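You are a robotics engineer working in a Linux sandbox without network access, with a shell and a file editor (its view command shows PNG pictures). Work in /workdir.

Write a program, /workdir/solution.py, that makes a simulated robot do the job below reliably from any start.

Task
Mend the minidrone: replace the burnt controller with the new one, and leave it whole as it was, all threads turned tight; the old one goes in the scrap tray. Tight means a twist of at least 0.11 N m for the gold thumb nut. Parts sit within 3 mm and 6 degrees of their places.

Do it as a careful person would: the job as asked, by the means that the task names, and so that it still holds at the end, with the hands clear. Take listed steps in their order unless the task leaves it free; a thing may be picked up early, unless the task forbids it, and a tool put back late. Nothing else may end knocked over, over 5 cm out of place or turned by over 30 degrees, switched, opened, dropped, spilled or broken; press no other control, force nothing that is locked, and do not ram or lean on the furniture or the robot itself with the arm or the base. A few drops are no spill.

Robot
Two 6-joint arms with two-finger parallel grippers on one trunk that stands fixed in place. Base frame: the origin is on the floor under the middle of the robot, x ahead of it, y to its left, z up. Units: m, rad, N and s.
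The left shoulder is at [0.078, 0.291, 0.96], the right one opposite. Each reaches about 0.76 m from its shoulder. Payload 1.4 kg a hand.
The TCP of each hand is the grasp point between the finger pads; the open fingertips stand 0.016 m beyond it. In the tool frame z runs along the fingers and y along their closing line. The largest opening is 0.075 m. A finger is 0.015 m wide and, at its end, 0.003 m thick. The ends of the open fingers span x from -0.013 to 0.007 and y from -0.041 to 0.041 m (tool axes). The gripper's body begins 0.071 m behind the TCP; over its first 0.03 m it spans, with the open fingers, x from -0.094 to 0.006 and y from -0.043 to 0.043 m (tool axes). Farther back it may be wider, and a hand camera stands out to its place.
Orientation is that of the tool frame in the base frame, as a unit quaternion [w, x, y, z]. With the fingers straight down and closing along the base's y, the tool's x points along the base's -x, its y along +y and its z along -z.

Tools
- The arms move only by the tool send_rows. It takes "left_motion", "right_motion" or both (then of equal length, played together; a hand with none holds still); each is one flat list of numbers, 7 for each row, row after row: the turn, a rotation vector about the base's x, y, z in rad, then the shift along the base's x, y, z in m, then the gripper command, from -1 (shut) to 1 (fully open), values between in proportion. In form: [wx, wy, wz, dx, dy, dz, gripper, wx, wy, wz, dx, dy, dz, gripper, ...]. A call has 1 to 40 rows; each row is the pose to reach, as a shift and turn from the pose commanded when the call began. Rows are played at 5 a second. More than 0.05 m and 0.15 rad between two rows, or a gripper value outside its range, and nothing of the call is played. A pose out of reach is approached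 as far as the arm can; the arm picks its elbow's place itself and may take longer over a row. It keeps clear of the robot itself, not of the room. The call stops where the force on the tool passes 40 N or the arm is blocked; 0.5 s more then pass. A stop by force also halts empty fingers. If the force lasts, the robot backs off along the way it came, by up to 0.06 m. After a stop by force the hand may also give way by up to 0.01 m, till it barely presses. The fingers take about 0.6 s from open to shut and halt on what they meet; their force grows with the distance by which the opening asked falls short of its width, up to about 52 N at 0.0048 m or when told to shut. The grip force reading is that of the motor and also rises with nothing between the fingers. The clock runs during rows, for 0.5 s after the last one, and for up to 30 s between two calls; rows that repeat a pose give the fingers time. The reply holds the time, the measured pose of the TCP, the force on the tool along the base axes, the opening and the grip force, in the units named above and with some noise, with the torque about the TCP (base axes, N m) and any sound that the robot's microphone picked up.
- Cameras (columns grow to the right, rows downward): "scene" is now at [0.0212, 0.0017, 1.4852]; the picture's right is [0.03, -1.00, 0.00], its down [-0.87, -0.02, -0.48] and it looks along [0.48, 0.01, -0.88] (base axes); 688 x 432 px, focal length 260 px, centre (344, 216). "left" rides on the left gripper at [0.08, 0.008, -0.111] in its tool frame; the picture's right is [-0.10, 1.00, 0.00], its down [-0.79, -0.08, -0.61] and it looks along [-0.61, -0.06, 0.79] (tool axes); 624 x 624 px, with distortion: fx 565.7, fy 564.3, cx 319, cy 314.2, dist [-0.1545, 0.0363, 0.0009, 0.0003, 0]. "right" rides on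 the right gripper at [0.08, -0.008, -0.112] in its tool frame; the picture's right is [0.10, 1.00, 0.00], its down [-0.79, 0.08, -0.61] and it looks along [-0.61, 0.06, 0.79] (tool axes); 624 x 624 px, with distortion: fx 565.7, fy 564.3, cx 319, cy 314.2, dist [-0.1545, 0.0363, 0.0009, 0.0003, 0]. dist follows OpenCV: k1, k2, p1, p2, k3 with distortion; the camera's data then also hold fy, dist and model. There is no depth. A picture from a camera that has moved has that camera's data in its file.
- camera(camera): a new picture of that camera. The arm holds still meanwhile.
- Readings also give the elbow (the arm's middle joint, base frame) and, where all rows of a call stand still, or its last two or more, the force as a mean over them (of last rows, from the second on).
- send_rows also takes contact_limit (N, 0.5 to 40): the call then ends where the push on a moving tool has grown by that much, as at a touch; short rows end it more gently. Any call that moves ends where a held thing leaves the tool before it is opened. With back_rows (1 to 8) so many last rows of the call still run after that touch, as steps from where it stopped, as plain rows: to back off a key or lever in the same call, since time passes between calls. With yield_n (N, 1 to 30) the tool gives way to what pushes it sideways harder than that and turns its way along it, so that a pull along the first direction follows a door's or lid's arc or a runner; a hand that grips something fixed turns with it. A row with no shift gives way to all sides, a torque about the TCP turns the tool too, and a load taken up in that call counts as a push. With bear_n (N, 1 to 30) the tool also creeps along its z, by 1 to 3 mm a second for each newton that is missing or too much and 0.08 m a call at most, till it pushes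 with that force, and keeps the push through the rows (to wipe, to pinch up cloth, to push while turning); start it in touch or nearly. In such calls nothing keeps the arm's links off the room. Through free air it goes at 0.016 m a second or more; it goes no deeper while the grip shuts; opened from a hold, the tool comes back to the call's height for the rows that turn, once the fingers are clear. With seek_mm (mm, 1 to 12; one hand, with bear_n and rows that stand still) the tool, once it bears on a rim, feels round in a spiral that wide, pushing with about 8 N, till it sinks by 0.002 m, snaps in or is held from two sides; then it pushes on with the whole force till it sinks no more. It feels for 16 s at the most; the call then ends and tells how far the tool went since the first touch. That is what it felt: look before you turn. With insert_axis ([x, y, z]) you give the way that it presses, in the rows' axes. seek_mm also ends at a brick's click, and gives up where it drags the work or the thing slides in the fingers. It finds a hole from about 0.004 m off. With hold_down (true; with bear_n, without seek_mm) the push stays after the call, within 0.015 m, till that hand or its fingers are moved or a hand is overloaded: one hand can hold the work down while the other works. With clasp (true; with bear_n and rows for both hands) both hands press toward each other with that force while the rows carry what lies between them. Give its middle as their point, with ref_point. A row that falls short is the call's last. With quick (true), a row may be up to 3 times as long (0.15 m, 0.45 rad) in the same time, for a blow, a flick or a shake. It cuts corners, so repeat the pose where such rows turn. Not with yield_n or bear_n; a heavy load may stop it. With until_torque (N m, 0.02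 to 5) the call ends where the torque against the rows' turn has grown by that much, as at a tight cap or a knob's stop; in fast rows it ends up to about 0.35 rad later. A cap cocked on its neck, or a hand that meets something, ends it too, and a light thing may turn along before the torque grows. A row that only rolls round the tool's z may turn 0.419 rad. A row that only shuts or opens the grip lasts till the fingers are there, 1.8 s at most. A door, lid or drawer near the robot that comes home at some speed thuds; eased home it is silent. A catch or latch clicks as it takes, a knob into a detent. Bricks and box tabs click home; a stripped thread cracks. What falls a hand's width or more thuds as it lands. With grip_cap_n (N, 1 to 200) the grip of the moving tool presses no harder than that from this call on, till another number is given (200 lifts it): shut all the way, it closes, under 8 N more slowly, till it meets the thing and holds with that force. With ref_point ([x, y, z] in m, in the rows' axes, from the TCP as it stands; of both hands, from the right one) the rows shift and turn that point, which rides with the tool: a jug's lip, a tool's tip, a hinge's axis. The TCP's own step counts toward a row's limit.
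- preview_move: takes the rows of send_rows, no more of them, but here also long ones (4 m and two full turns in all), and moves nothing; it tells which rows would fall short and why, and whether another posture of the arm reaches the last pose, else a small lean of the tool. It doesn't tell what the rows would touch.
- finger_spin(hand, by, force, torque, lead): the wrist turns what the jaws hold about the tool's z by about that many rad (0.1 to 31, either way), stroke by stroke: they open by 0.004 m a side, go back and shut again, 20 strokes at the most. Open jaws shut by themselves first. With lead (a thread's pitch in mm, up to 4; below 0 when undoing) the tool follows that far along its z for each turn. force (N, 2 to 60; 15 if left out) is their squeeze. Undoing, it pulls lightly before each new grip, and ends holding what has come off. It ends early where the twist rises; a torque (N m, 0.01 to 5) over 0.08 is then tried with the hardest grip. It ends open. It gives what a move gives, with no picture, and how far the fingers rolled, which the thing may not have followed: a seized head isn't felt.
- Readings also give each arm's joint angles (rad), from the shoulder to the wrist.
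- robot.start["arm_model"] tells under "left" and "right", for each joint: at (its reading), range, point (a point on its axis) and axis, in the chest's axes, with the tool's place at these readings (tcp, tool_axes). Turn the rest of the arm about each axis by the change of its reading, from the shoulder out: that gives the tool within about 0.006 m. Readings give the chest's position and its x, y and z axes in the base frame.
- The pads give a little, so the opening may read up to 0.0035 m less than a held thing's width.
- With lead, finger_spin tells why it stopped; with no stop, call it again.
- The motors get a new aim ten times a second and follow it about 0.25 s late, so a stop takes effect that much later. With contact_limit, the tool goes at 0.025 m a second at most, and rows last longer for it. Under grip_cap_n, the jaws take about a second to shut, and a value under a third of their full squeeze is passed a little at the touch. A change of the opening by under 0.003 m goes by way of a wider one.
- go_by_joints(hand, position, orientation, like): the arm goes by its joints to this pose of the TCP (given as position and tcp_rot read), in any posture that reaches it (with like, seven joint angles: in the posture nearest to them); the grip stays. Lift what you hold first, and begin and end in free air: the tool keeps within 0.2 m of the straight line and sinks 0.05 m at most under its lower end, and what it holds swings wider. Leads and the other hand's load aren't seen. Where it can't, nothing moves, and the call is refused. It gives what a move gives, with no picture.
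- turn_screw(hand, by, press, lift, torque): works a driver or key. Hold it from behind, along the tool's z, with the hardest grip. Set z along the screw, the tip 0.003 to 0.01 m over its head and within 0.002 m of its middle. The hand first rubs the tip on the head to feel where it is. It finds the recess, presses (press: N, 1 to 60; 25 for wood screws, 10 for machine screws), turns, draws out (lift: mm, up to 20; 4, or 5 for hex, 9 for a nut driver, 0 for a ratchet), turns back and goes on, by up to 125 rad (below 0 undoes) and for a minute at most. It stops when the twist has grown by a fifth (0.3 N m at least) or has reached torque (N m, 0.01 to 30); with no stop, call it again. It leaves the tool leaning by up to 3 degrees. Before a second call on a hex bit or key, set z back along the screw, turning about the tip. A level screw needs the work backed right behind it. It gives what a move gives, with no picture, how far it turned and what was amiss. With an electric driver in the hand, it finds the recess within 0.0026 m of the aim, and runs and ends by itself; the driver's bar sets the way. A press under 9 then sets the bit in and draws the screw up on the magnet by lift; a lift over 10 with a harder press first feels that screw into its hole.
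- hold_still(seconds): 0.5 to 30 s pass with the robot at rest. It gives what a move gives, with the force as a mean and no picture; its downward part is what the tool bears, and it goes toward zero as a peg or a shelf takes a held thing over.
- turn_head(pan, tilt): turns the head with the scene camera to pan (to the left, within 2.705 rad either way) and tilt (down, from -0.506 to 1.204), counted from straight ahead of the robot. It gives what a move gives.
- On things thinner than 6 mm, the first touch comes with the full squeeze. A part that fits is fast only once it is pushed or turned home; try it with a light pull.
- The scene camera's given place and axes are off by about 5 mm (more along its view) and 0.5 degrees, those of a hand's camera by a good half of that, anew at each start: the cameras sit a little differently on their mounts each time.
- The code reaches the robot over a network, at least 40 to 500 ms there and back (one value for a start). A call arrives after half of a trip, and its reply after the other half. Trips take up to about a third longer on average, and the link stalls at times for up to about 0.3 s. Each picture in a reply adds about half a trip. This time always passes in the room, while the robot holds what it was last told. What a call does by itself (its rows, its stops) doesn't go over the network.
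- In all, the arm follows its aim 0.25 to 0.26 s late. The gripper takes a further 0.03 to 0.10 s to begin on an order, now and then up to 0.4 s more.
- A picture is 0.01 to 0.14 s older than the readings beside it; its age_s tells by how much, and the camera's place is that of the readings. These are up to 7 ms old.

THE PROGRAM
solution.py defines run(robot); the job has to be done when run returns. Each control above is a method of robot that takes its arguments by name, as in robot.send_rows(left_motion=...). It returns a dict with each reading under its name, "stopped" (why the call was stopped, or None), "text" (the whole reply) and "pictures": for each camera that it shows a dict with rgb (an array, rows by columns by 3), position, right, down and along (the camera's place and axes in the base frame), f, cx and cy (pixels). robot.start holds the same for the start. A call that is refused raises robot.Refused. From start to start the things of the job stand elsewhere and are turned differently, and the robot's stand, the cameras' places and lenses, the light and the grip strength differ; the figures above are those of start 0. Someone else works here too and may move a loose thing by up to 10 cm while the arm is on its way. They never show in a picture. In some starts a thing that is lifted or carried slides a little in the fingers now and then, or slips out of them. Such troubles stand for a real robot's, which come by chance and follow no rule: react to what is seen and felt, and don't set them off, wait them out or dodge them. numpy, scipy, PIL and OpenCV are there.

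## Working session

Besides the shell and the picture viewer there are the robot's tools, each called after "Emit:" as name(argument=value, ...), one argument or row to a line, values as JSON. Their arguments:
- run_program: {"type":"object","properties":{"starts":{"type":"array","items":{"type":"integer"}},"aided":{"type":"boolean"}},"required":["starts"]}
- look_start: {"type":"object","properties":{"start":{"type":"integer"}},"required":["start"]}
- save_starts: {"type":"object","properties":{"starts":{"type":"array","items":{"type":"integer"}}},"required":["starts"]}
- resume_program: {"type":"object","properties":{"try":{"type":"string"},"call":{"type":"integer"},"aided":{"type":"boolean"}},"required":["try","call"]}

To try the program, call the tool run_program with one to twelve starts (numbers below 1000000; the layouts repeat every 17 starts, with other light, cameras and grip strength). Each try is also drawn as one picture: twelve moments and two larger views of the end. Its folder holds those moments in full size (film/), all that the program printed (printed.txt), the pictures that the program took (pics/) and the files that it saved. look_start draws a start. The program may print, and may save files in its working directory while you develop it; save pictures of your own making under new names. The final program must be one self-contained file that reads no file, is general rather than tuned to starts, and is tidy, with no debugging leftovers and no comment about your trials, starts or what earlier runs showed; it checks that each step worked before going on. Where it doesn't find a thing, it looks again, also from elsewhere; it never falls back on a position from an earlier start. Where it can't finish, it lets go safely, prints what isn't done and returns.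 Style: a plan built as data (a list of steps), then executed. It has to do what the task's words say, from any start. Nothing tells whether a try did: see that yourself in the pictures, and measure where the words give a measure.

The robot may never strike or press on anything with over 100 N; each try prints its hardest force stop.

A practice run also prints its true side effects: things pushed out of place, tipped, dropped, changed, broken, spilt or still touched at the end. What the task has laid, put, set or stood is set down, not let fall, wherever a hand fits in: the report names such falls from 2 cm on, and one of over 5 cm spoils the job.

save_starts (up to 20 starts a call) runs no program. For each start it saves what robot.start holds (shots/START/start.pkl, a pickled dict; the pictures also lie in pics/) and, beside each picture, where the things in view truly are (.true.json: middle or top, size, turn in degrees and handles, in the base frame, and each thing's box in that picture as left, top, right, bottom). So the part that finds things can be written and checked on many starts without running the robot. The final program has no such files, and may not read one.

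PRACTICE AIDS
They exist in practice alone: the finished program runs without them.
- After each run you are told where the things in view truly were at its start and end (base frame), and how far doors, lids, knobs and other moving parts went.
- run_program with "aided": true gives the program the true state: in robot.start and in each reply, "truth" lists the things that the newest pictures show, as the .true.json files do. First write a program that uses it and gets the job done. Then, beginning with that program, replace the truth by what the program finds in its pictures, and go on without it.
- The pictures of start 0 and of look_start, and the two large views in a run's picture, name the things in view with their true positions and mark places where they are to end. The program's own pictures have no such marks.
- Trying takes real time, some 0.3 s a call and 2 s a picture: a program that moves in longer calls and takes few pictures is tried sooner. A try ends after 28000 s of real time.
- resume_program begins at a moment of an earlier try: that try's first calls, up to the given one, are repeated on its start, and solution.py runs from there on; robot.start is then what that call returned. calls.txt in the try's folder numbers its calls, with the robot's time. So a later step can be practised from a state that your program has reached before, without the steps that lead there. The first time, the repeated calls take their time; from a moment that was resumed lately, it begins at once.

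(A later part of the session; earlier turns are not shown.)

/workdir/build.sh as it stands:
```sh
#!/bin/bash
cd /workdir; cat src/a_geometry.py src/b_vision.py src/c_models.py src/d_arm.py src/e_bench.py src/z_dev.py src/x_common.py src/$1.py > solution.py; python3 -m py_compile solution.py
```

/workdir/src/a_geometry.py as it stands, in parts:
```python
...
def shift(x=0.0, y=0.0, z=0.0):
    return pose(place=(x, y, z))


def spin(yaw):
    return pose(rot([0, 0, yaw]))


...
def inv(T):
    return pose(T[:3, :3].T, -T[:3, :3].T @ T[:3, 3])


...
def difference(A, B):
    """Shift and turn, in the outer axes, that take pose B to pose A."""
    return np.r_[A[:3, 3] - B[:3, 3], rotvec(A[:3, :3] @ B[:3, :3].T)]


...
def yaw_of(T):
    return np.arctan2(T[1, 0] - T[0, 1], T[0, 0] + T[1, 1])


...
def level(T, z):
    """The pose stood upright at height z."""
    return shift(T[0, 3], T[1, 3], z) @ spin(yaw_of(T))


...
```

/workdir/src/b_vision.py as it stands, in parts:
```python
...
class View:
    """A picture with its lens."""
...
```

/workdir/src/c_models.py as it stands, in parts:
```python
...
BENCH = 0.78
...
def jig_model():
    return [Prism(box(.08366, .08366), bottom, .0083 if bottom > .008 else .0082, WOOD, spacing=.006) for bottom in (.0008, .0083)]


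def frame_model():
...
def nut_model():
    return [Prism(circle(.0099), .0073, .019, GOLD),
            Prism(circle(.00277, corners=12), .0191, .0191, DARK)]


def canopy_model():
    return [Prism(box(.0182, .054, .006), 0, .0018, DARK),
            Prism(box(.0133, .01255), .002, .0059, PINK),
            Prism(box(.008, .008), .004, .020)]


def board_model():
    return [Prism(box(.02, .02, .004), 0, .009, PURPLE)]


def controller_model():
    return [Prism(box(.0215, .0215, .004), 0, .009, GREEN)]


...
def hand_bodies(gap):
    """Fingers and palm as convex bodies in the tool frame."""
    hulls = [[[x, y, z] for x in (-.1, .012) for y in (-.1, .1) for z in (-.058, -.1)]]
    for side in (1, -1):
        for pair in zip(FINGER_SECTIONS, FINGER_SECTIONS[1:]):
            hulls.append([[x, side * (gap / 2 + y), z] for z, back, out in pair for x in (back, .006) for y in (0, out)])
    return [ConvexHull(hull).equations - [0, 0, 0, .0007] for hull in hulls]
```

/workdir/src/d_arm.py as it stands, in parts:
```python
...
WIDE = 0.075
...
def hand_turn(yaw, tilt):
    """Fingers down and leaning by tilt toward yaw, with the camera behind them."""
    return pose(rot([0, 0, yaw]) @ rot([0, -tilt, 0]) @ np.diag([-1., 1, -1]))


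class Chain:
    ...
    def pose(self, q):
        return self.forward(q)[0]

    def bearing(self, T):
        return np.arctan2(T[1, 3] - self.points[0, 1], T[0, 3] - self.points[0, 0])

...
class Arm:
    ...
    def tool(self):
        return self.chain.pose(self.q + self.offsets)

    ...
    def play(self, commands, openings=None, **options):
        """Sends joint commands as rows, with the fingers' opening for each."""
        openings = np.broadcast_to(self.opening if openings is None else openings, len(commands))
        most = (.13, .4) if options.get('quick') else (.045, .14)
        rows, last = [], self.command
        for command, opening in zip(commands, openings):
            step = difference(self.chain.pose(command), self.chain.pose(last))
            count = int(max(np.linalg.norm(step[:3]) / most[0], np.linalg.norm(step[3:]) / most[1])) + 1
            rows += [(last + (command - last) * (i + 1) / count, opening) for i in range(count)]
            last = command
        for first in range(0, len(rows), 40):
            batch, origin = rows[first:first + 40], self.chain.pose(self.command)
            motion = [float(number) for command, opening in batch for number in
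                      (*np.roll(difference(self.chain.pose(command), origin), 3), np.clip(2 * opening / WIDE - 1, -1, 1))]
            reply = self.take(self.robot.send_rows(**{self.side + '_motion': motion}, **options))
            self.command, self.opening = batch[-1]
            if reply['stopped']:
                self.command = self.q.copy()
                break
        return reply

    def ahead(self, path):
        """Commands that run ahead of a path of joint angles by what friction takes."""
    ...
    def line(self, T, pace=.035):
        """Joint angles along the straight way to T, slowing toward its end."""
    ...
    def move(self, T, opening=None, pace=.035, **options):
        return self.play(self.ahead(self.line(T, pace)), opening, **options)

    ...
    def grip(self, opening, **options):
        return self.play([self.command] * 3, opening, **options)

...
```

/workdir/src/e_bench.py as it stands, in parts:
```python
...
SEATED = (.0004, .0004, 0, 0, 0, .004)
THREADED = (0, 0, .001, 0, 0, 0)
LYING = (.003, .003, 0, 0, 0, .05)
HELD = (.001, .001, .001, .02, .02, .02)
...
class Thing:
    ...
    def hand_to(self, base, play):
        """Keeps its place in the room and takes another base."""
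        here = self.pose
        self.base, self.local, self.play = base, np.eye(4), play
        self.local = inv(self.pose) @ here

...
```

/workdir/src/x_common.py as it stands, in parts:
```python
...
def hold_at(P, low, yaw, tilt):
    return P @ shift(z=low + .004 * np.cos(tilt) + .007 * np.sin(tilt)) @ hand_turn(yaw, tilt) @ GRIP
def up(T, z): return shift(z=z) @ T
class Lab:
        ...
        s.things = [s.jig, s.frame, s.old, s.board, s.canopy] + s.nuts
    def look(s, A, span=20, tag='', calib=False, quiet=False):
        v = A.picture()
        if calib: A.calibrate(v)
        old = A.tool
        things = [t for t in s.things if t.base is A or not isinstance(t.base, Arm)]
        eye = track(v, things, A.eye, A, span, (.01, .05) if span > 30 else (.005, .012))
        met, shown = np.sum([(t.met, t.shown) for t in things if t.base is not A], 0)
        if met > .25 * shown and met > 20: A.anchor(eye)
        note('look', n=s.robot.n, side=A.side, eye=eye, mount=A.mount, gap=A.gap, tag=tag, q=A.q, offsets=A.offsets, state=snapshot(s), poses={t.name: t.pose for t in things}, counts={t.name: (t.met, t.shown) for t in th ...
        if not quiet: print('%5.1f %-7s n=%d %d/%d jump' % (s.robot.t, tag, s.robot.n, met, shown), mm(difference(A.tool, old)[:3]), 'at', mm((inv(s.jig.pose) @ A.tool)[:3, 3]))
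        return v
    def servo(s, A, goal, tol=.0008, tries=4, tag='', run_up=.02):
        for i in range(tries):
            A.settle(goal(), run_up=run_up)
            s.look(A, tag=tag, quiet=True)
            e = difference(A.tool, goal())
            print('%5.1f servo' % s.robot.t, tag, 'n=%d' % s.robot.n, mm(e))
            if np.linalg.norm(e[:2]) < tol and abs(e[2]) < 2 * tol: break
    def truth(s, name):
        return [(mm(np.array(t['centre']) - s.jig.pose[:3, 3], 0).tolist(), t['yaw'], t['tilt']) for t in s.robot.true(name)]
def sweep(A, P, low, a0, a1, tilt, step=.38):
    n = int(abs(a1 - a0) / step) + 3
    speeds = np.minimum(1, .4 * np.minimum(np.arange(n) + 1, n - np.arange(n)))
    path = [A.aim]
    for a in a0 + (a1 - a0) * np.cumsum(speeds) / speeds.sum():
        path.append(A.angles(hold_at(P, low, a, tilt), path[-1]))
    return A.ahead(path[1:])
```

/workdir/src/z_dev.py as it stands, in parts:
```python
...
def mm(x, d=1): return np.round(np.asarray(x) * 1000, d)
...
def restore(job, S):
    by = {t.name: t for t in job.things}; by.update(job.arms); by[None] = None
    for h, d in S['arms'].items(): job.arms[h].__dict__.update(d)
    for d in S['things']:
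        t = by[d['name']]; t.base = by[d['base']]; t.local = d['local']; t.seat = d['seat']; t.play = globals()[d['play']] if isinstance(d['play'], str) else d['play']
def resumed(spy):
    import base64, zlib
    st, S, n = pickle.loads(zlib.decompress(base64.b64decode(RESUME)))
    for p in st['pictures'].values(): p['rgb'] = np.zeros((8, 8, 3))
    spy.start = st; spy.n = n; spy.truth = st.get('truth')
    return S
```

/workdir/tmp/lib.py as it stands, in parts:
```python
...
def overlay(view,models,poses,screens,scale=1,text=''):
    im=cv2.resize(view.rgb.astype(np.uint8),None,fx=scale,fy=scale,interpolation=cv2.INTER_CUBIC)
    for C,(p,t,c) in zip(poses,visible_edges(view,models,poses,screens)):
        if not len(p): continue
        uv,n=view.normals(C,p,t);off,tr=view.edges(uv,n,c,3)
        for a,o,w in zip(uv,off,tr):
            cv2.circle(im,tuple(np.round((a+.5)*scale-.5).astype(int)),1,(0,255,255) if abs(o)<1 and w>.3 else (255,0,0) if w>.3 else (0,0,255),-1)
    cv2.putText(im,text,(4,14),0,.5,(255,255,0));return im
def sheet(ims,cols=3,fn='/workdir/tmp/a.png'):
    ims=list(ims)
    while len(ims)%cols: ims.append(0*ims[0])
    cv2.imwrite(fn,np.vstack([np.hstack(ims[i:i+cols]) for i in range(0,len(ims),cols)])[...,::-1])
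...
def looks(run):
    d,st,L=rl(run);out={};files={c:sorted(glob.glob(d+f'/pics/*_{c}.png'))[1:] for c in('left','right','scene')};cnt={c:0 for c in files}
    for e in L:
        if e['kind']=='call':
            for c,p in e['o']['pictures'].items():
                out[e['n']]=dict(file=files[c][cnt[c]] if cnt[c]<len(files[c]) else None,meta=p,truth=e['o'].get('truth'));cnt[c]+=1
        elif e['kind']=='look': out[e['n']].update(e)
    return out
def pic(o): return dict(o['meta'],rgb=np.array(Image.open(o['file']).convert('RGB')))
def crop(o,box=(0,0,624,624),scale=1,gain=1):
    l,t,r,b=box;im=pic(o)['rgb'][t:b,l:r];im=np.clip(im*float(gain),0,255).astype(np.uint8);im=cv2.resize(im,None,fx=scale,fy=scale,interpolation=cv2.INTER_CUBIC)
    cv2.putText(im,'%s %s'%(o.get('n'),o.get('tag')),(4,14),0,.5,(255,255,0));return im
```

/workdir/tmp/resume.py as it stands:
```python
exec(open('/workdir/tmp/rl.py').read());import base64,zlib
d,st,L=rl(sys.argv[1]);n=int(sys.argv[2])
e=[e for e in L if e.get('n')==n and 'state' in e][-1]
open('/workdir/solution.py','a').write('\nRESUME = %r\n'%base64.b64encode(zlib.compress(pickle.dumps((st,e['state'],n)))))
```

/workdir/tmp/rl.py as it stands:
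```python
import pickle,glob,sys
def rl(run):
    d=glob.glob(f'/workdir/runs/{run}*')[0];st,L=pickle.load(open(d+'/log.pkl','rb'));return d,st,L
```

View /workdir/start0/pics/000_scene.png

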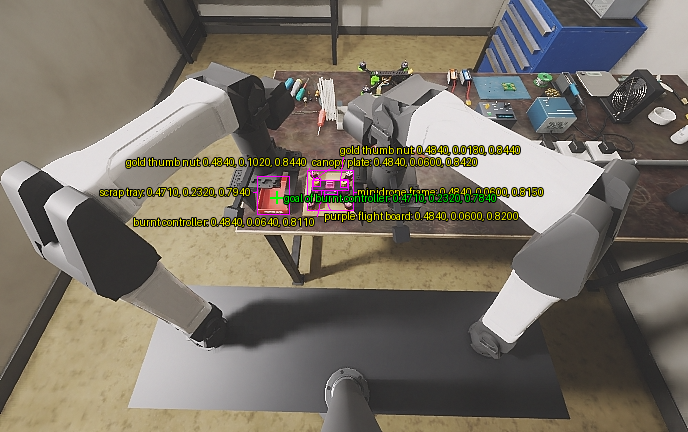

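```bash
cd /workdir; cat > tmp/v1.py <<'E'
exec(open('/workdir/tmp/lib.py').read())
K=looks('011_start1');print([(n,o.get('tag')) for n,o in K.items()])
ns=list(K)
sheet([crop(K[ns[0]]),crop(K[ns[1]]),crop(K[ns[5]]),crop(K[ns[-1]])],2)
E
python3 tmp/v1.py; cat runs/013_start1/printed.txt | cut -c1-260
```

```text
[(4, 'survey'), (7, 'hover'), (10, 'above'), (12, 'above'), (14, 'start'), (16, 'start'), (18, 'start'), (20, 'start'), (22, 'start'), (24, 'start'), (26, 'start'), (28, 'start'), (30, 'start'), (32, 'start'), (34, 'start'), (36, 'start'), (38, 'start'), (40, 'start'), (43, 'pull'), (46, 'start'), (49, 'pull'), (51, 'lifted'), (55, 'over'), (58, 'laid'), (63, 'left'), (67, 'hover'), (70, 'above'), (72, 'above'), (74, 'above'), (76, 'above'), (78, 'start'), (80, 'start'), (82, 'start'), (84, 'start'), (86, 'start'), (88, 'start'), (90, 'start'), (92, 'start'), (94, 'start'), (96, 'start'), (98, 'start'), (100, 'start'), (102, 'start'), (104, 'start'), (106, 'start'), (108, 'start'), (110, 'start'), (112, 'start'), (115, 'lifted'), (119, 'over'), (122, 'laid'), (128, 'left'), (132, 'model')]
shut None F [-3.7, -4.5, 0.3] [0.11, -0.03, 0.04] nut [ -0.5 -41.4  59.3] tool [ -1.4 -39.   84. ] ([1.0, -42.0, 69.0], -170.0, 0) [([1.0, 0.0, 35.0], -90.0, 0)] 0.0187 lag [  7.  19. -12.  12.   6.  17.]
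pull None F [-2.5, -4.3, -2.5] [0.11, -0.08, 0.0] nut [ -0.5 -41.3  59.5] tool [ -1.5 -38.8  84.1] ([1.0, -42.0, 69.0], -170.0, 0) [([1.0, 0.0, 35.0], -90.0, 0)] 0.0187 lag [  9.  -5. -19.  22.   1.   4.]
pull None F [-2.1, -1.7, -4.5] [-0.02, -0.04, -0.01] nut [ -2.  -40.4  61.9] tool [ -2.2 -38.2  86.5] ([-1.0, -41.0, 71.0], -170.0, 1) [([-1.0, 0.0, 36.0], -90.0, 1)] 0.0187 lag [  6. -20. -18.  21.   2.   1.]
turn None F [4.9, 3.5, -1.7] [-0.01, 0.01, -0.06] nut [ -2.6 -40.5  61.3] tool [ -4.4 -38.7  85.1] ([-1.0, -41.0, 71.0], -157.0, 1) [([-1.0, 0.0, 36.0], -90.0, 1)] 0.0179 lag [  6. -36.   6.  -0.   3. -24.]
turn None F [4.5, 5.4, -1.5] [-0.1, -0.01, -0.12] nut [ -1.4 -41.2  60.5] tool [ -4.3 -40.1  85. ] ([-1.0, -41.0, 71.0], -136.0, 1) [([-1.0, 0.0, 36.0], -90.0, 1)] 0.0179 lag [ -5. -40.   8.  -7. -21. -20.]
turn None F [5.0, 4.9, -1.7] [-0.11, -0.01, -0.06] nut [ -0.9 -41.9  59.9] tool [ -5.  -42.   84.7] ([-1.0, -42.0, 71.0], -117.0, 1) [([-1.0, 0.0, 36.0], -90.0, 1)] 0.0179 lag [ -8. -40.   8.  -6. -22. -22.]
turn None F [5.0, 4.6, -2.7] [-0.14, 0.02, -0.07] nut [ -1.2 -42.4  59.9] tool [ -4.5 -43.4  84.2] ([-2.0, -42.0, 71.0], -96.0, 2) [([-1.0, 0.0, 37.0], -90.0, 2)] 0.0179 lag [ -5. -41.   6.  -4. -18. -22.]
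turn None F [3.3, 3.8, -0.2] [-0.04, 0.05, -0.05] nut [ -1.2 -42.4  59.9] tool [ -6.  -44.4  93.5] ([-2.0, -42.0, 78.0], -76.0, 3) [([1.0, 0.0, 35.0], -90.0, 0)] 0.0179 lag [ -7. -26.  12. -12. -20. -21.]
turn None F [-5.6, -2.0, -0.2] [-0.01, -0.04, -0.06] nut [ -0.6 -43.2  64.7] tool [ -3.8 -47.   90. ] ([-1.0, -43.0, 75.0], -57.0, 1) [([1.0, 0.0, 35.0], -90.0, 0)] 0.0179 lag [ -7.  22. -19.  18. -19. -22.]
```

View /workdir/tmp/a.png

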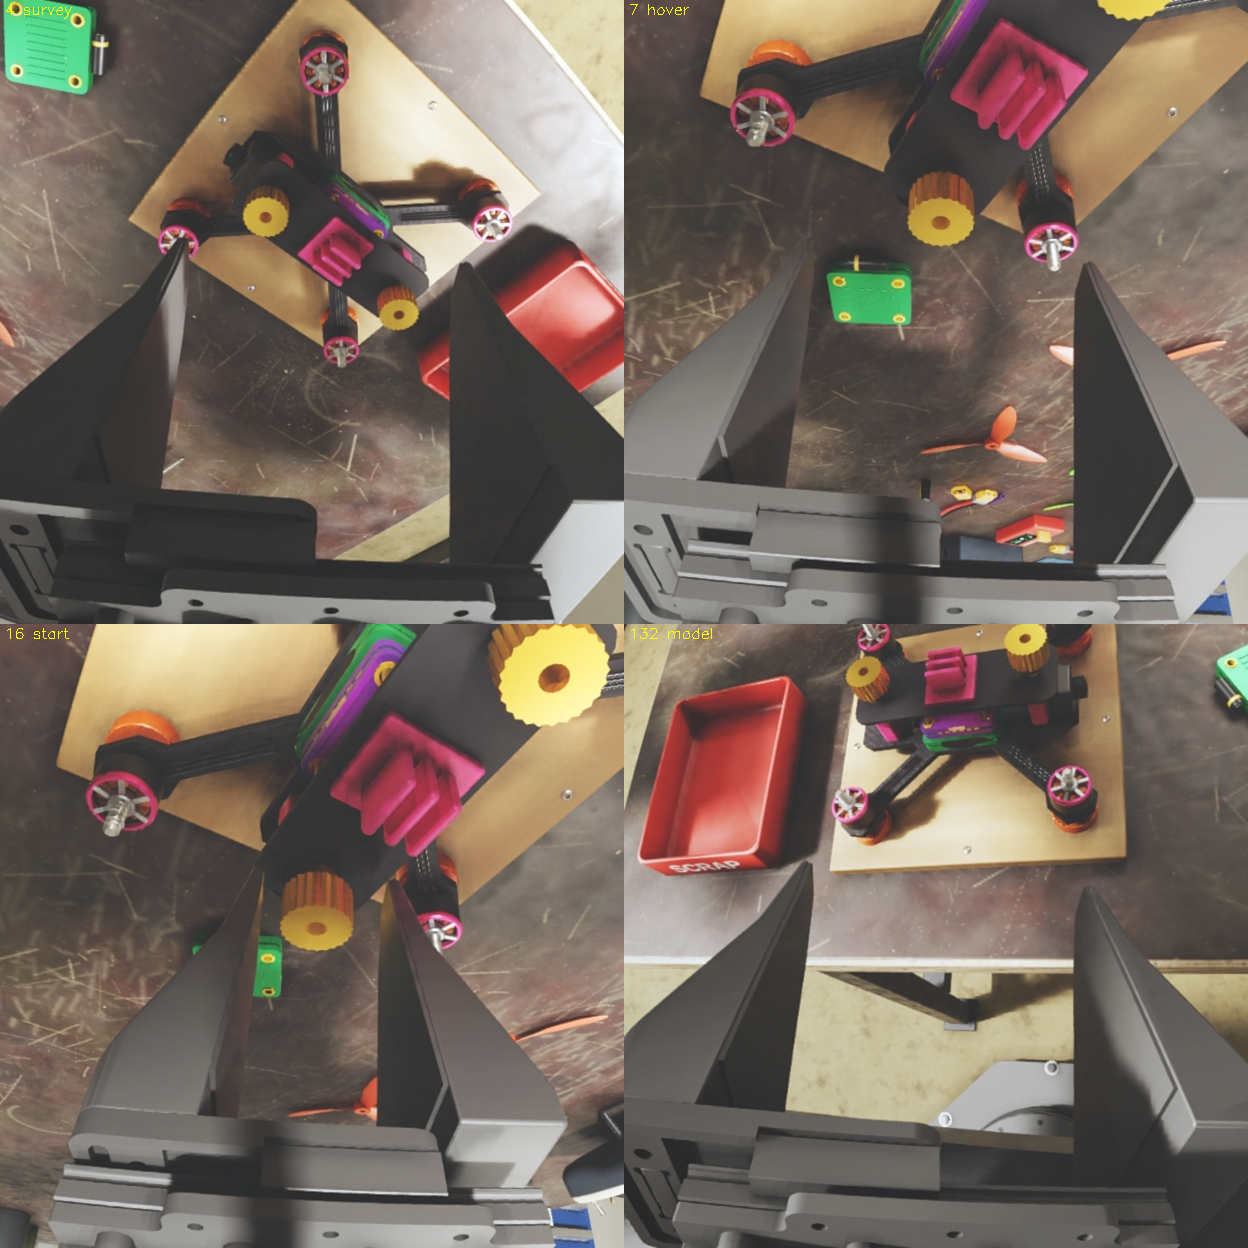

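```bash
cd /workdir; python3 - <<'E'
import re
s=open('src/d_arm.py').read()
s=s.replace("""                self.command = self.q.copy()
                break""","""                self.command, self.aim = self.q.copy(), self.q.copy()
                break""")
open('src/d_arm.py','w').write(s)
E
cat > src/x5.py <<'E'
TIPPED = (.001, .001, .001, .02, .02, .01)
def main(robot):
    S = resumed(robot); L = Lab(robot); restore(L, S); A = L.arms['right']; W = L.jig.pose
    tilt = .26
    for k, nut in enumerate(L.nuts):
        az = A.chain.bearing(nut.pose); a0, a1 = az - 1.75, az + 1.75
        if k:
            A.move(up(hold_at(nut.pose, .008, a0, tilt), .03)); A.grip(WIDE)
            L.look(A, 40, 'hover', True)
            A.grip(.034)
            L.servo(A, lambda: up(hold_at(nut.pose, .008, a0, tilt), .014), tag='above', tol=.002)
            A.move(hold_at(nut.pose, .008, a0, tilt), pace=.005)
        for i in range(18):
            L.look(A, quiet=True, tag='start')
            e = difference(A.tool, hold_at(nut.pose, .008, a0, tilt)); A.bias += .5 * (A.aim - A.q)
            rise = nut.local[2, 3] - .054
            print('%5.1f n=%d rise %.2f' % (robot.t, robot.n, rise * 1000), mm(e[:3]), L.truth('nut')[::-1][k], int(nut.met), int(L.frame.met))
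            here = A.command.copy(); P = level(nut.pose, nut.pose[2, 3])
            if rise > .0042:
                seat = nut.local; nut.hand_to(A, HELD); nut.local[1, 3] = 0
                A.grip(0., grip_cap_n=30)
                o = A.play(A.ahead(A.line(up(hold_at(P, .008, a0, tilt), .008), .004)) + sweep(A, up(P, .008), .008, a0, a1, tilt), quick=True)
                L.frame.play = TIPPED; L.look(A, tag='pull'); L.frame.play = SEATED
                rel = inv(L.frame.pose) @ nut.pose
                print('   pulled', o['stopped'], mm(rel[:3, 3]), mm(L.frame.local[:3, 3]), L.truth('nut'), L.truth('frame'), A.gap, nut.met, nut.shown)
                if rel[2, 3] - .054 > .0068: break
                nut.base, nut.local, nut.play = L.frame, seat, THREADED
                A.move(hold_at(P, .008, a1, tilt), pace=.004)
                here = A.command.copy(); back = sweep(A, P, .008, a1, a0, tilt)
                A.play([here] + back, .034, quick=True)
            else:
                go = sweep(A, P, .008, a0, a1, tilt)
                back = sweep(A, P, .008, a1, a0, tilt)
                o = A.play([here] + go + [go[-1]] * 2 + back, [0.] * (len(go) + 2) + [.034] * (len(back) + 1), quick=True, grip_cap_n=30)
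                if o['stopped']: print(o['stopped'])
        A.move(up(A.tool, .025), pace=.01); L.look(A, tag='lifted'); print('in hand', mm(nut.local[:3, 3]), L.truth('nut'))
        spot = W @ shift(-.108, -.085 - .04 * k)
        lay(L, A, nut, spot, A.chain.bearing(spot), .034)
    for part, low, opening, spot in ((L.canopy, .009, .03, W @ shift(-.108, 0)), (L.board, .0015, .054, W @ shift(-.10, -.19)), (L.old, .0015, .056, W @ shift(-.013, .16, .004))):
        for yy, back, z in ((0, .03, .13), (.8, .03, .11), (1.57, .02, .11)):
            A.move(W @ spin(yy) @ shift(-back, 0, z) @ hand_turn(0, .2), WIDE); A.grip(WIDE); L.look(A, 40, 'model')
        goal = lambda: hold_at(part.pose, low, np.pi / 2, .2)
        A.move(up(goal(), .03), opening)
        L.servo(A, lambda: up(goal(), .012), tag='above', tol=.0012)
        A.move(goal(), pace=.004); A.grip(opening); L.look(A, tag='down'); print(mm(difference(A.tool, goal())))
        o = A.grip(0., grip_cap_n=20); print('gap', A.gap, o['right_grasp_force'])
        L.look(A, tag='gripped'); part.hand_to(A, HELD)
        A.move(up(A.tool, .012), pace=.003); L.look(A, tag='lift1'); print('in hand', mm(part.local[:3, 3]), L.truth('canopy'), L.truth('purple'), L.truth('burnt'), L.truth('frame'))
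        A.move(up(A.tool, .03), pace=.006); L.look(A, tag='lift2'); print('in hand', mm(part.local[:3, 3]), L.truth('canopy'), L.truth('purple'), L.truth('burnt'), L.truth('frame'))
        lay(L, A, part, spot, None, opening)
    for yy, back, z in ((0, .03, .13), (0, .03, .09), (.8, .03, .09), (1.57, .02, .11), (1.57, .02, .08), (-.8, .02, .1)):
        A.move(W @ spin(yy) @ shift(-back, 0, z) @ hand_turn(0, .2), WIDE); A.grip(WIDE); L.look(A, 40, 'model')
def lay(L, A, part, spot, yaw, opening):
    if yaw is not None:
        T = level(part.pose, 0) @ inv(level(part.pose, part.pose[2, 3])) @ A.tool
        spot = spot @ spin(yaw - np.arctan2(-T[1, 0], -T[0, 0]) + yaw_of(part.pose))
    goal = lambda: spot @ inv(part.local)
    A.move(up(goal(), .09 - spot[2, 3] + BENCH)); A.move(up(goal(), .015)); A.grip(A.opening); L.look(A, 40, 'over')
    A.move(up(goal(), -.002), pace=.004); A.grip(A.opening); L.look(A, tag='laid')
    part.hand_to(None, LYING); part.local = level(part.local, spot[2, 3])
    A.grip(opening); A.move(up(A.tool, .03), pace=.008); A.grip(opening); L.look(A, tag='left')
    print(part.name, mm((inv(L.jig.pose) @ part.pose)[:3, 3]), part.met, part.shown, L.truth('nut'), L.truth('canopy'), L.truth('purple'), L.truth('burnt'))
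    A.move(up(A.tool, .06))
E
./build.sh x5; python3 tmp/resume.py 011_start1 36
```

```text
(no output)
```

Emit:
resume_program(
  try="011_start1",
  call=36,
  aided=true,
)

```text
start 1: the program ran to its end; ended at 153 s after 28 calls; force stops 0; side effects: none; picture: runs/014_start1/film.png
truly, at the start (base frame, m): new controller middle [0.407, -0.203, 0.784], turned -63.0 degrees; purple flight board middle [0.384, -0.04, 0.82], turned -90.0 degrees; canopy plate middle [0.384, -0.04, 0.842], turned -90.0 degrees; gold thumb nut middle [0.384, 0.002, 0.844], turned -90.0 degrees; gold thumb nut middle [0.384, -0.082, 0.844], turned -90.0 degrees; burnt controller middle [0.384, -0.036, 0.811], turned -90.0 degrees; scrap tray top [0.371, 0.132, 0.784], turned 90.0 degrees; scrap tray middle [0.371, 0.132, 0.794], turned -90.0 degrees; minidrone frame middle [0.384, -0.04, 0.815], turned -90.0 degrees; orange left-turning propeller middle [0.576, -0.2, 0.783], turned -171.0 degrees; orange right-turning propeller middle [0.561, -0.342, 0.783], turned -134.0 degrees
truly, at the end (base frame, m): new controller middle [0.407, -0.203, 0.784], turned -63.0 degrees; purple flight board middle [0.384, -0.04, 0.82], turned -90.0 degrees; canopy plate middle [0.383, -0.04, 0.842], turned -90.0 degrees; gold thumb nut middle [0.383, 0.002, 0.844], turned -90.0 degrees; gold thumb nut middle [0.279, -0.128, 0.789], turned -70.0 degrees; burnt controller middle [0.383, -0.036, 0.811], turned -90.0 degrees; scrap tray top [0.371, 0.132, 0.784], turned 90.0 degrees; minidrone frame middle [0.383, -0.04, 0.815], turned -90.0 degrees; scrap tray middle [0.371, 0.132, 0.794], turned -90.0 degrees; orange left-turning propeller middle [0.576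, -0.2, 0.783], turned -171.0 degrees; red screwdriver middle [0.701, 0.014, 0.792], turned 175.0 degrees; white parts tray middle [0.726, -0.076, 0.797], turned 92.0 degrees; orange right-turning propeller middle [0.561, -0.342, 0.783], turned -134.0 degrees; steel tweezers middle [0.772, 0.079, 0.782], turned 96.0 degrees; beeper switch middle [0.768, -0.164, 0.854], turned to -16.0 degrees (shut -16.0, open 16.0); green left-turning propeller middle [0.665, -0.291, 0.783], turned 152.0 degrees
truly, parts that move: arm switch turns from -16 (shut) to 16 (open) degrees: -16 at the start, -16 to -16 on the way, -16 at the end; beeper switch turns from -16 (shut) to 16 (open) degrees: -16 at the start, -16 to -16 on the way, -16 at the end
  0.0 n=37 rise 4.68 [-0.2 -0.9 -0.2] ([1.0, -42.0, 69.0], -170.0, 0) 44 67
112.9 pull    n=40 275/413 jump [-4.2  0.8 -0. ] at [  0.4 -46.   88. ]
   pulled None [ -1.6 -43.3  62.9] [-0.8 -0.1  0.2] [([-1.0, 42.0, 64.0], -90.0, 0), ([-3.0, -43.0, 72.0], 24.0, 1)] [([-1.0, 0.0, 35.0], -90.0, 0)] 0.0181 26.034001731872557 27.0
115.0 lifted  n=42 291/438 jump [ 0.   0.7 -2.3] at [  2.2 -46.2 108. ]
in hand [ 2.2 -0.  25.2] [([-1.0, 42.0, 64.0], -90.0, 0), ([-2.0, -43.0, 93.0], 25.0, 1)]
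122.9 over    n=46 39/92 jump [-11.6 -12.2   8. ] at [-125.4 -102.3   44.5]
127.8 laid    n=49 23/51 jump [0.9 0.4 0.4] at [-116.8  -96.5   34.6]
133.3 left    n=53 80/196 jump [-0.8 -0.  -5.4] at [-110.6  -93.2   53.7]
nut0 [-111.8  -91.8    0. ] 21.110814571380615 46.0 [([-1.0, 42.0, 64.0], -90.0, 0), ([-104.0, -88.0, 9.0], -70.0, 0)] [([-1.0, 0.0, 62.0], -90.0, 0)] [([1.0, 0.0, 40.0], -90.0, 0)] [([-1.0, 4.0, 31.0], -90.0, 0)]
141.3 hover   n=57 396/510 jump [ 12.5   3.8 -11.8] at [ 9.8 51.1 95.9]
147.2 servo above n=60 [-2.1 -2.7 -3.3 -5.3 10.8 17.1]
150.8 servo above n=62 [-0.9  0.3 -1.1 -3.1  1.6  9.7]
Traceback (most recent call last):
  File "solution.py", line 619, in run
    main(spy)
    ~~~~^^^^^
  File "solution.py", line 703, in main
    print('%5.1f n=%d rise %.2f' % (robot.t, robot.n, rise * 1000), mm(e[:3]), L.truth('nut')[::-1][k], int(nut.met), int(L.frame.met))
                                                                               ~~~~~~~~~~~~~~~~~~~~^^^
IndexError: list index out of range
Traceback (most recent call last):
  File "solution.py", line 619, in run
    main(spy)
    ~~~~^^^^^
  File "solution.py", line 703, in main
    print('%5.1f n=%d rise %.2f' % (robot.t, robot.n, rise * 1000), mm(e[:3]), L.truth('nut')[::-1][k], int(nut.met), int(L.frame.met))
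                                                                               ~~~~~~~~~~~~~~~~~~~~^^^
IndexError: list index out of range
```

```bash
cd /workdir; cat >> tmp/lib.py <<'E'
def MODELS(): return dict(jig=jig_model(),frame=frame_model(),old=controller_model(),new=controller_model(),board=board_model(),canopy=canopy_model(),nut0=nut_model(),nut1=nut_model())
def over(o,scale=1):
    M=MODELS();v=View(pic(o));C=inv(o['eye']);names=[n for n in o['poses'] if n in M]
    return overlay(v,[M[n] for n in names],[C@o['poses'][n] for n in names],[p@o['mount'] for p in hand_bodies(o['gap'])],scale,'%s %s'%(o['n'],o['tag']))
E
cat > tmp/v1.py <<'E'
exec(open('/workdir/tmp/lib.py').read())
K=looks(sys.argv[1]);print([(n,o.get('tag')) for n,o in K.items()])
ns=[int(a) for a in sys.argv[2:]]
sheet([over(K[n]) if n>0 else crop(K[-n]) for n in ns],2 if len(ns)<5 else 3)
E
ls runs/014_start1/pics; python3 tmp/v1.py 014 40 46 49 53
```

```text
053_right.json
053_right.png
054_right.json
054_right.png
058_right.json
058_right.png
060_right.json
060_right.png
065_right.json
065_right.png
069_right.json
069_right.png
074_right.json
074_right.png
079_right.json
079_right.png
082_right.json
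082_right.png
085_right.json
085_right.png
087_right.json
087_right.png
[(37, 'start'), (40, 'pull'), (42, 'lifted'), (46, 'over'), (49, 'laid'), (53, 'left'), (57, 'hover'), (60, 'above'), (62, 'above'), (64, 'start')]
```

View /workdir/tmp/a.png

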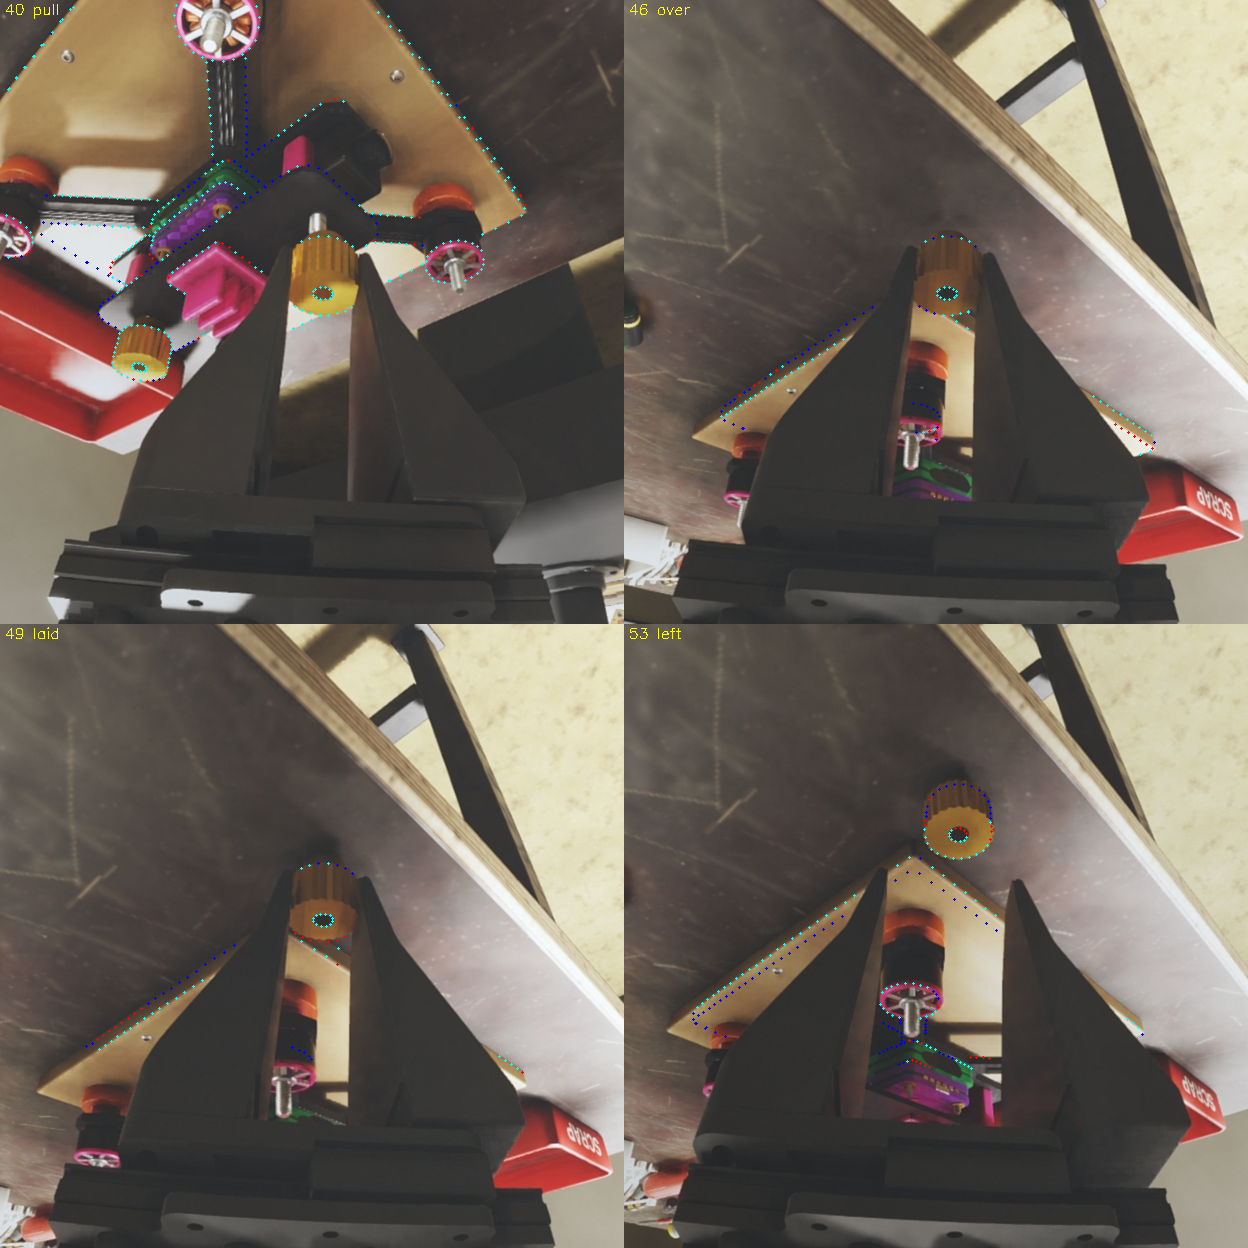

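```bash
cd /workdir; python3 - <<'E'
s=open('src/x5.py').read()
s=s.replace("""    for k, nut in enumerate(L.nuts):
        az = A.chain.bearing(nut.pose); a0, a1 = az - 1.75, az + 1.75
        if k:""","""    for k, nut in list(enumerate(L.nuts))[1:]:
        az = A.chain.bearing(nut.pose); a0, a1 = az - 1.75, az + 1.75
        if 0:""")
s=s.replace("L.truth('nut')[::-1][k]","L.truth('nut')")
i=s.index('def lay')
s=s[:i]+'''def lay(L, A, part, spot, yaw, opening):
    if yaw is not None:
        T = level(part.pose, 0) @ inv(level(part.pose, part.pose[2, 3])) @ A.tool
        spot = spot @ spin(yaw - np.arctan2(-T[1, 0], -T[0, 0]) + yaw_of(part.pose))
    goal = lambda: spot @ inv(part.local)
    A.move(up(goal(), .09 - spot[2, 3] + BENCH)); A.move(up(goal(), .012))
    for depth in (.004, .009, .014):
        o = A.move(up(goal(), -depth), pace=.005); short = A.tool[2, 3] - goal()[2, 3] + depth
        print('   depth', depth, 'short', mm(short), o['right_wrist_force'], o['stopped'])
        if short > .003: break
    A.move(A.tool, pace=.005)
    part.hand_to(None, LYING); part.local = level(part.local, spot[2, 3])
    A.grip(opening); A.move(up(A.tool, .03), pace=.008); A.grip(opening); L.look(A, tag='left', only=[part])
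    print(part.name, mm((inv(L.jig.pose) @ part.pose)[:3, 3]), part.met, part.shown, L.truth('nut'), L.truth('canopy'), L.truth('purple'), L.truth('burnt'))
    A.move(up(A.tool, .06))
'''
open('src/x6.py','w').write(s)
s=open('src/x_common.py').read()
s=s.replace("quiet=False):","quiet=False, only=None):").replace("things = [t for t in s.things if t.base is A or not isinstance(t.base, Arm)]","things = only or [t for t in s.things if t.base is A or t is s.jig or isinstance(t.base, Thing)]")
open('src/x_common.py','w').write(s)
E
./build.sh x6; python3 tmp/resume.py 014_start1 64
```

```text
(no output)
```

Emit:
resume_program(
  try="014_start1",
  call=64,
  aided=true,
)

```text
start 1: the program ran to its end; ended at 397 s after 131 calls; force stops 0; side effects: mend burnt is still touched; picture: runs/015_start1/film.png
truly, at the start (base frame, m): new controller middle [0.407, -0.203, 0.784], turned -63.0 degrees; purple flight board middle [0.384, -0.04, 0.82], turned -90.0 degrees; canopy plate middle [0.384, -0.04, 0.842], turned -90.0 degrees; gold thumb nut middle [0.384, 0.002, 0.844], turned -90.0 degrees; gold thumb nut middle [0.384, -0.082, 0.844], turned -90.0 degrees; burnt controller middle [0.384, -0.036, 0.811], turned -90.0 degrees; scrap tray top [0.371, 0.132, 0.784], turned 90.0 degrees; scrap tray middle [0.371, 0.132, 0.794], turned -90.0 degrees; minidrone frame middle [0.384, -0.04, 0.815], turned -90.0 degrees; orange left-turning propeller middle [0.576, -0.2, 0.783], turned -171.0 degrees; orange right-turning propeller middle [0.561, -0.342, 0.783], turned -134.0 degrees
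truly, at the end (base frame, m): new controller middle [0.407, -0.203, 0.784], turned -63.0 degrees; purple flight board middle [0.286, -0.231, 0.784], turned -89.0 degrees; canopy plate middle [0.276, -0.049, 0.79], turned -90.0 degrees; gold thumb nut middle [0.274, -0.172, 0.789], turned -81.0 degrees; gold thumb nut middle [0.279, -0.128, 0.789], turned -70.0 degrees; burnt controller middle [0.382, -0.038, 0.846], turned -89.0 degrees; scrap tray top [0.371, 0.132, 0.784], turned 90.0 degrees; minidrone frame middle [0.384, -0.04, 0.815], turned -90.0 degrees; scrap tray middle [0.371, 0.132, 0.794], turned -90.0 degrees; white parts tray middle [0.726, -0.076, 0.797], turned 92.0 degrees; red screwdriver middle [0.701, 0.014, 0.792], turned 175.0 degrees; steel tweezers middle [0.772, 0.079, 0.782], turned 96.0 degrees
truly, parts that move: transmitter model wheel turns from 0 (shut) to 360 (open) degrees: -0 at the start, -0 to -0 on the way, -0 at the end; arm switch turns from -16 (shut) to 16 (open) degrees: -16 at the start, -16 to -16 on the way, -16 at the end; beeper switch turns from -16 (shut) to 16 (open) degrees: -16 at the start, -16 to -16 on the way, -16 at the end
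-0.1]
386.1 servo above n=186 [ 0.8 -0.6  0.4  1.1  1.4  2.2]
389.5 down    n=189 178/290 jump [-0.1 -1.1  1. ] at [ 0.8 -5.7 46.9]
[ 0.6 -1.8  1.6 -5.6  3.   4.2]
gap 0.042 19.9
391.7 gripped n=191 159/256 jump [-0.2 -0.1 -0.1] at [-0.2 -6.1 45.8]
394.1 lift1   n=193 169/232 jump [-0.5  0.2 -2.3] at [-0.7 -6.6 53.1]
in hand [-2.1 -0.1 20.2] [([-107.0, -9.0, 10.0], -90.0, 0)] [([-98.0, -191.0, 4.0], -89.0, 0)] [([-1.0, 3.0, 39.0], -89.0, 0)] [([1.0, 0.0, 35.0], -90.0, 0)]
396.6 lift2   n=195 190/282 jump [-0.2  0.2 -0.2] at [-1.9 -7.6 80.6]
in hand [-2.3 -0.  20.5] [([-107.0, -9.0, 10.0], -90.0, 0)] [([-98.0, -191.0, 4.0], -89.0, 0)] [([-2.0, 2.0, 66.0], -89.0, 1)] [([1.0, 0.0, 35.0], -90.0, 0)]
Traceback (most recent call last):
  File "solution.py", line 619, in run
    main(spy)
    ~~~~^^^^^
  File "solution.py", line 736, in main
    lay(L, A, part, spot, None, opening)
    ~~~^^^^^^^^^^^^^^^^^^^^^^^^^^^^^^^^^
  File "solution.py", line 744, in lay
    A.move(up(goal(), .09 - spot[2, 3] + BENCH)); A.move(up(goal(), .012))
    ~~~~~~^^^^^^^^^^^^^^^^^^^^^^^^^^^^^^^^^^^^^^
  File "solution.py", line 486, in move
    return self.play(self.ahead(self.line(T, pace)), opening, **options)
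                                ~~~~~~~~~^^^^^^^^^
  File "solution.py", line 482, in line
    path.append(self.angles(moved(start, way * part * part * (3 - 2 * part)), path[-1]))
                ~~~~~~~~~~~^^^^^^^^^^^^^^^^^^^^^^^^^^^^^^^^^^^^^^^^^^^^^^^^^^^^^^^^^^^^
  File "solution.py", line 442, in angles
    raise Trouble('a pose is out of reach')
<run_path>.Trouble: a pose is out of reach
Traceback (most recent call last):
  File "solution.py", line 619, in run
    main(spy)
    ~~~~^^^^^
  File "solution.py", line 736, in main
    lay(L, A, part, spot, None, opening)
    ~~~^^^^^^^^^^^^^^^^^^^^^^^^^^^^^^^^^
  File "solution.py", line 744, in lay
    A.move(up(goal(), .09 - spot[2, 3] + BENCH)); A.move(up(goal(), .012))
    ~~~~~~^^^^^^^^^^^^^^^^^^^^^^^^^^^^^^^^^^^^^^
  File "solution.py", line 486, in move
    return self.play(self.ahead(self.line(T, pace)), opening, **options)
                                ~~~~~~~~~^^^^^^^^^
  File "solution.py", line 482, in line
    path.append(self.angles(moved(start, way * part * part * (3 - 2 * part)), path[-1]))
                ~~~~~~~~~~~^^^^^^^^^^^^^^^^^^^^^^^^^^^^^^^^^^^^^^^^^^^^^^^^^^^^^^^^^^^^
  File "solution.py", line 442, in angles
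    raise Trouble('a pose is out of reach')
<run_path>.Trouble: a pose is out of reach
```

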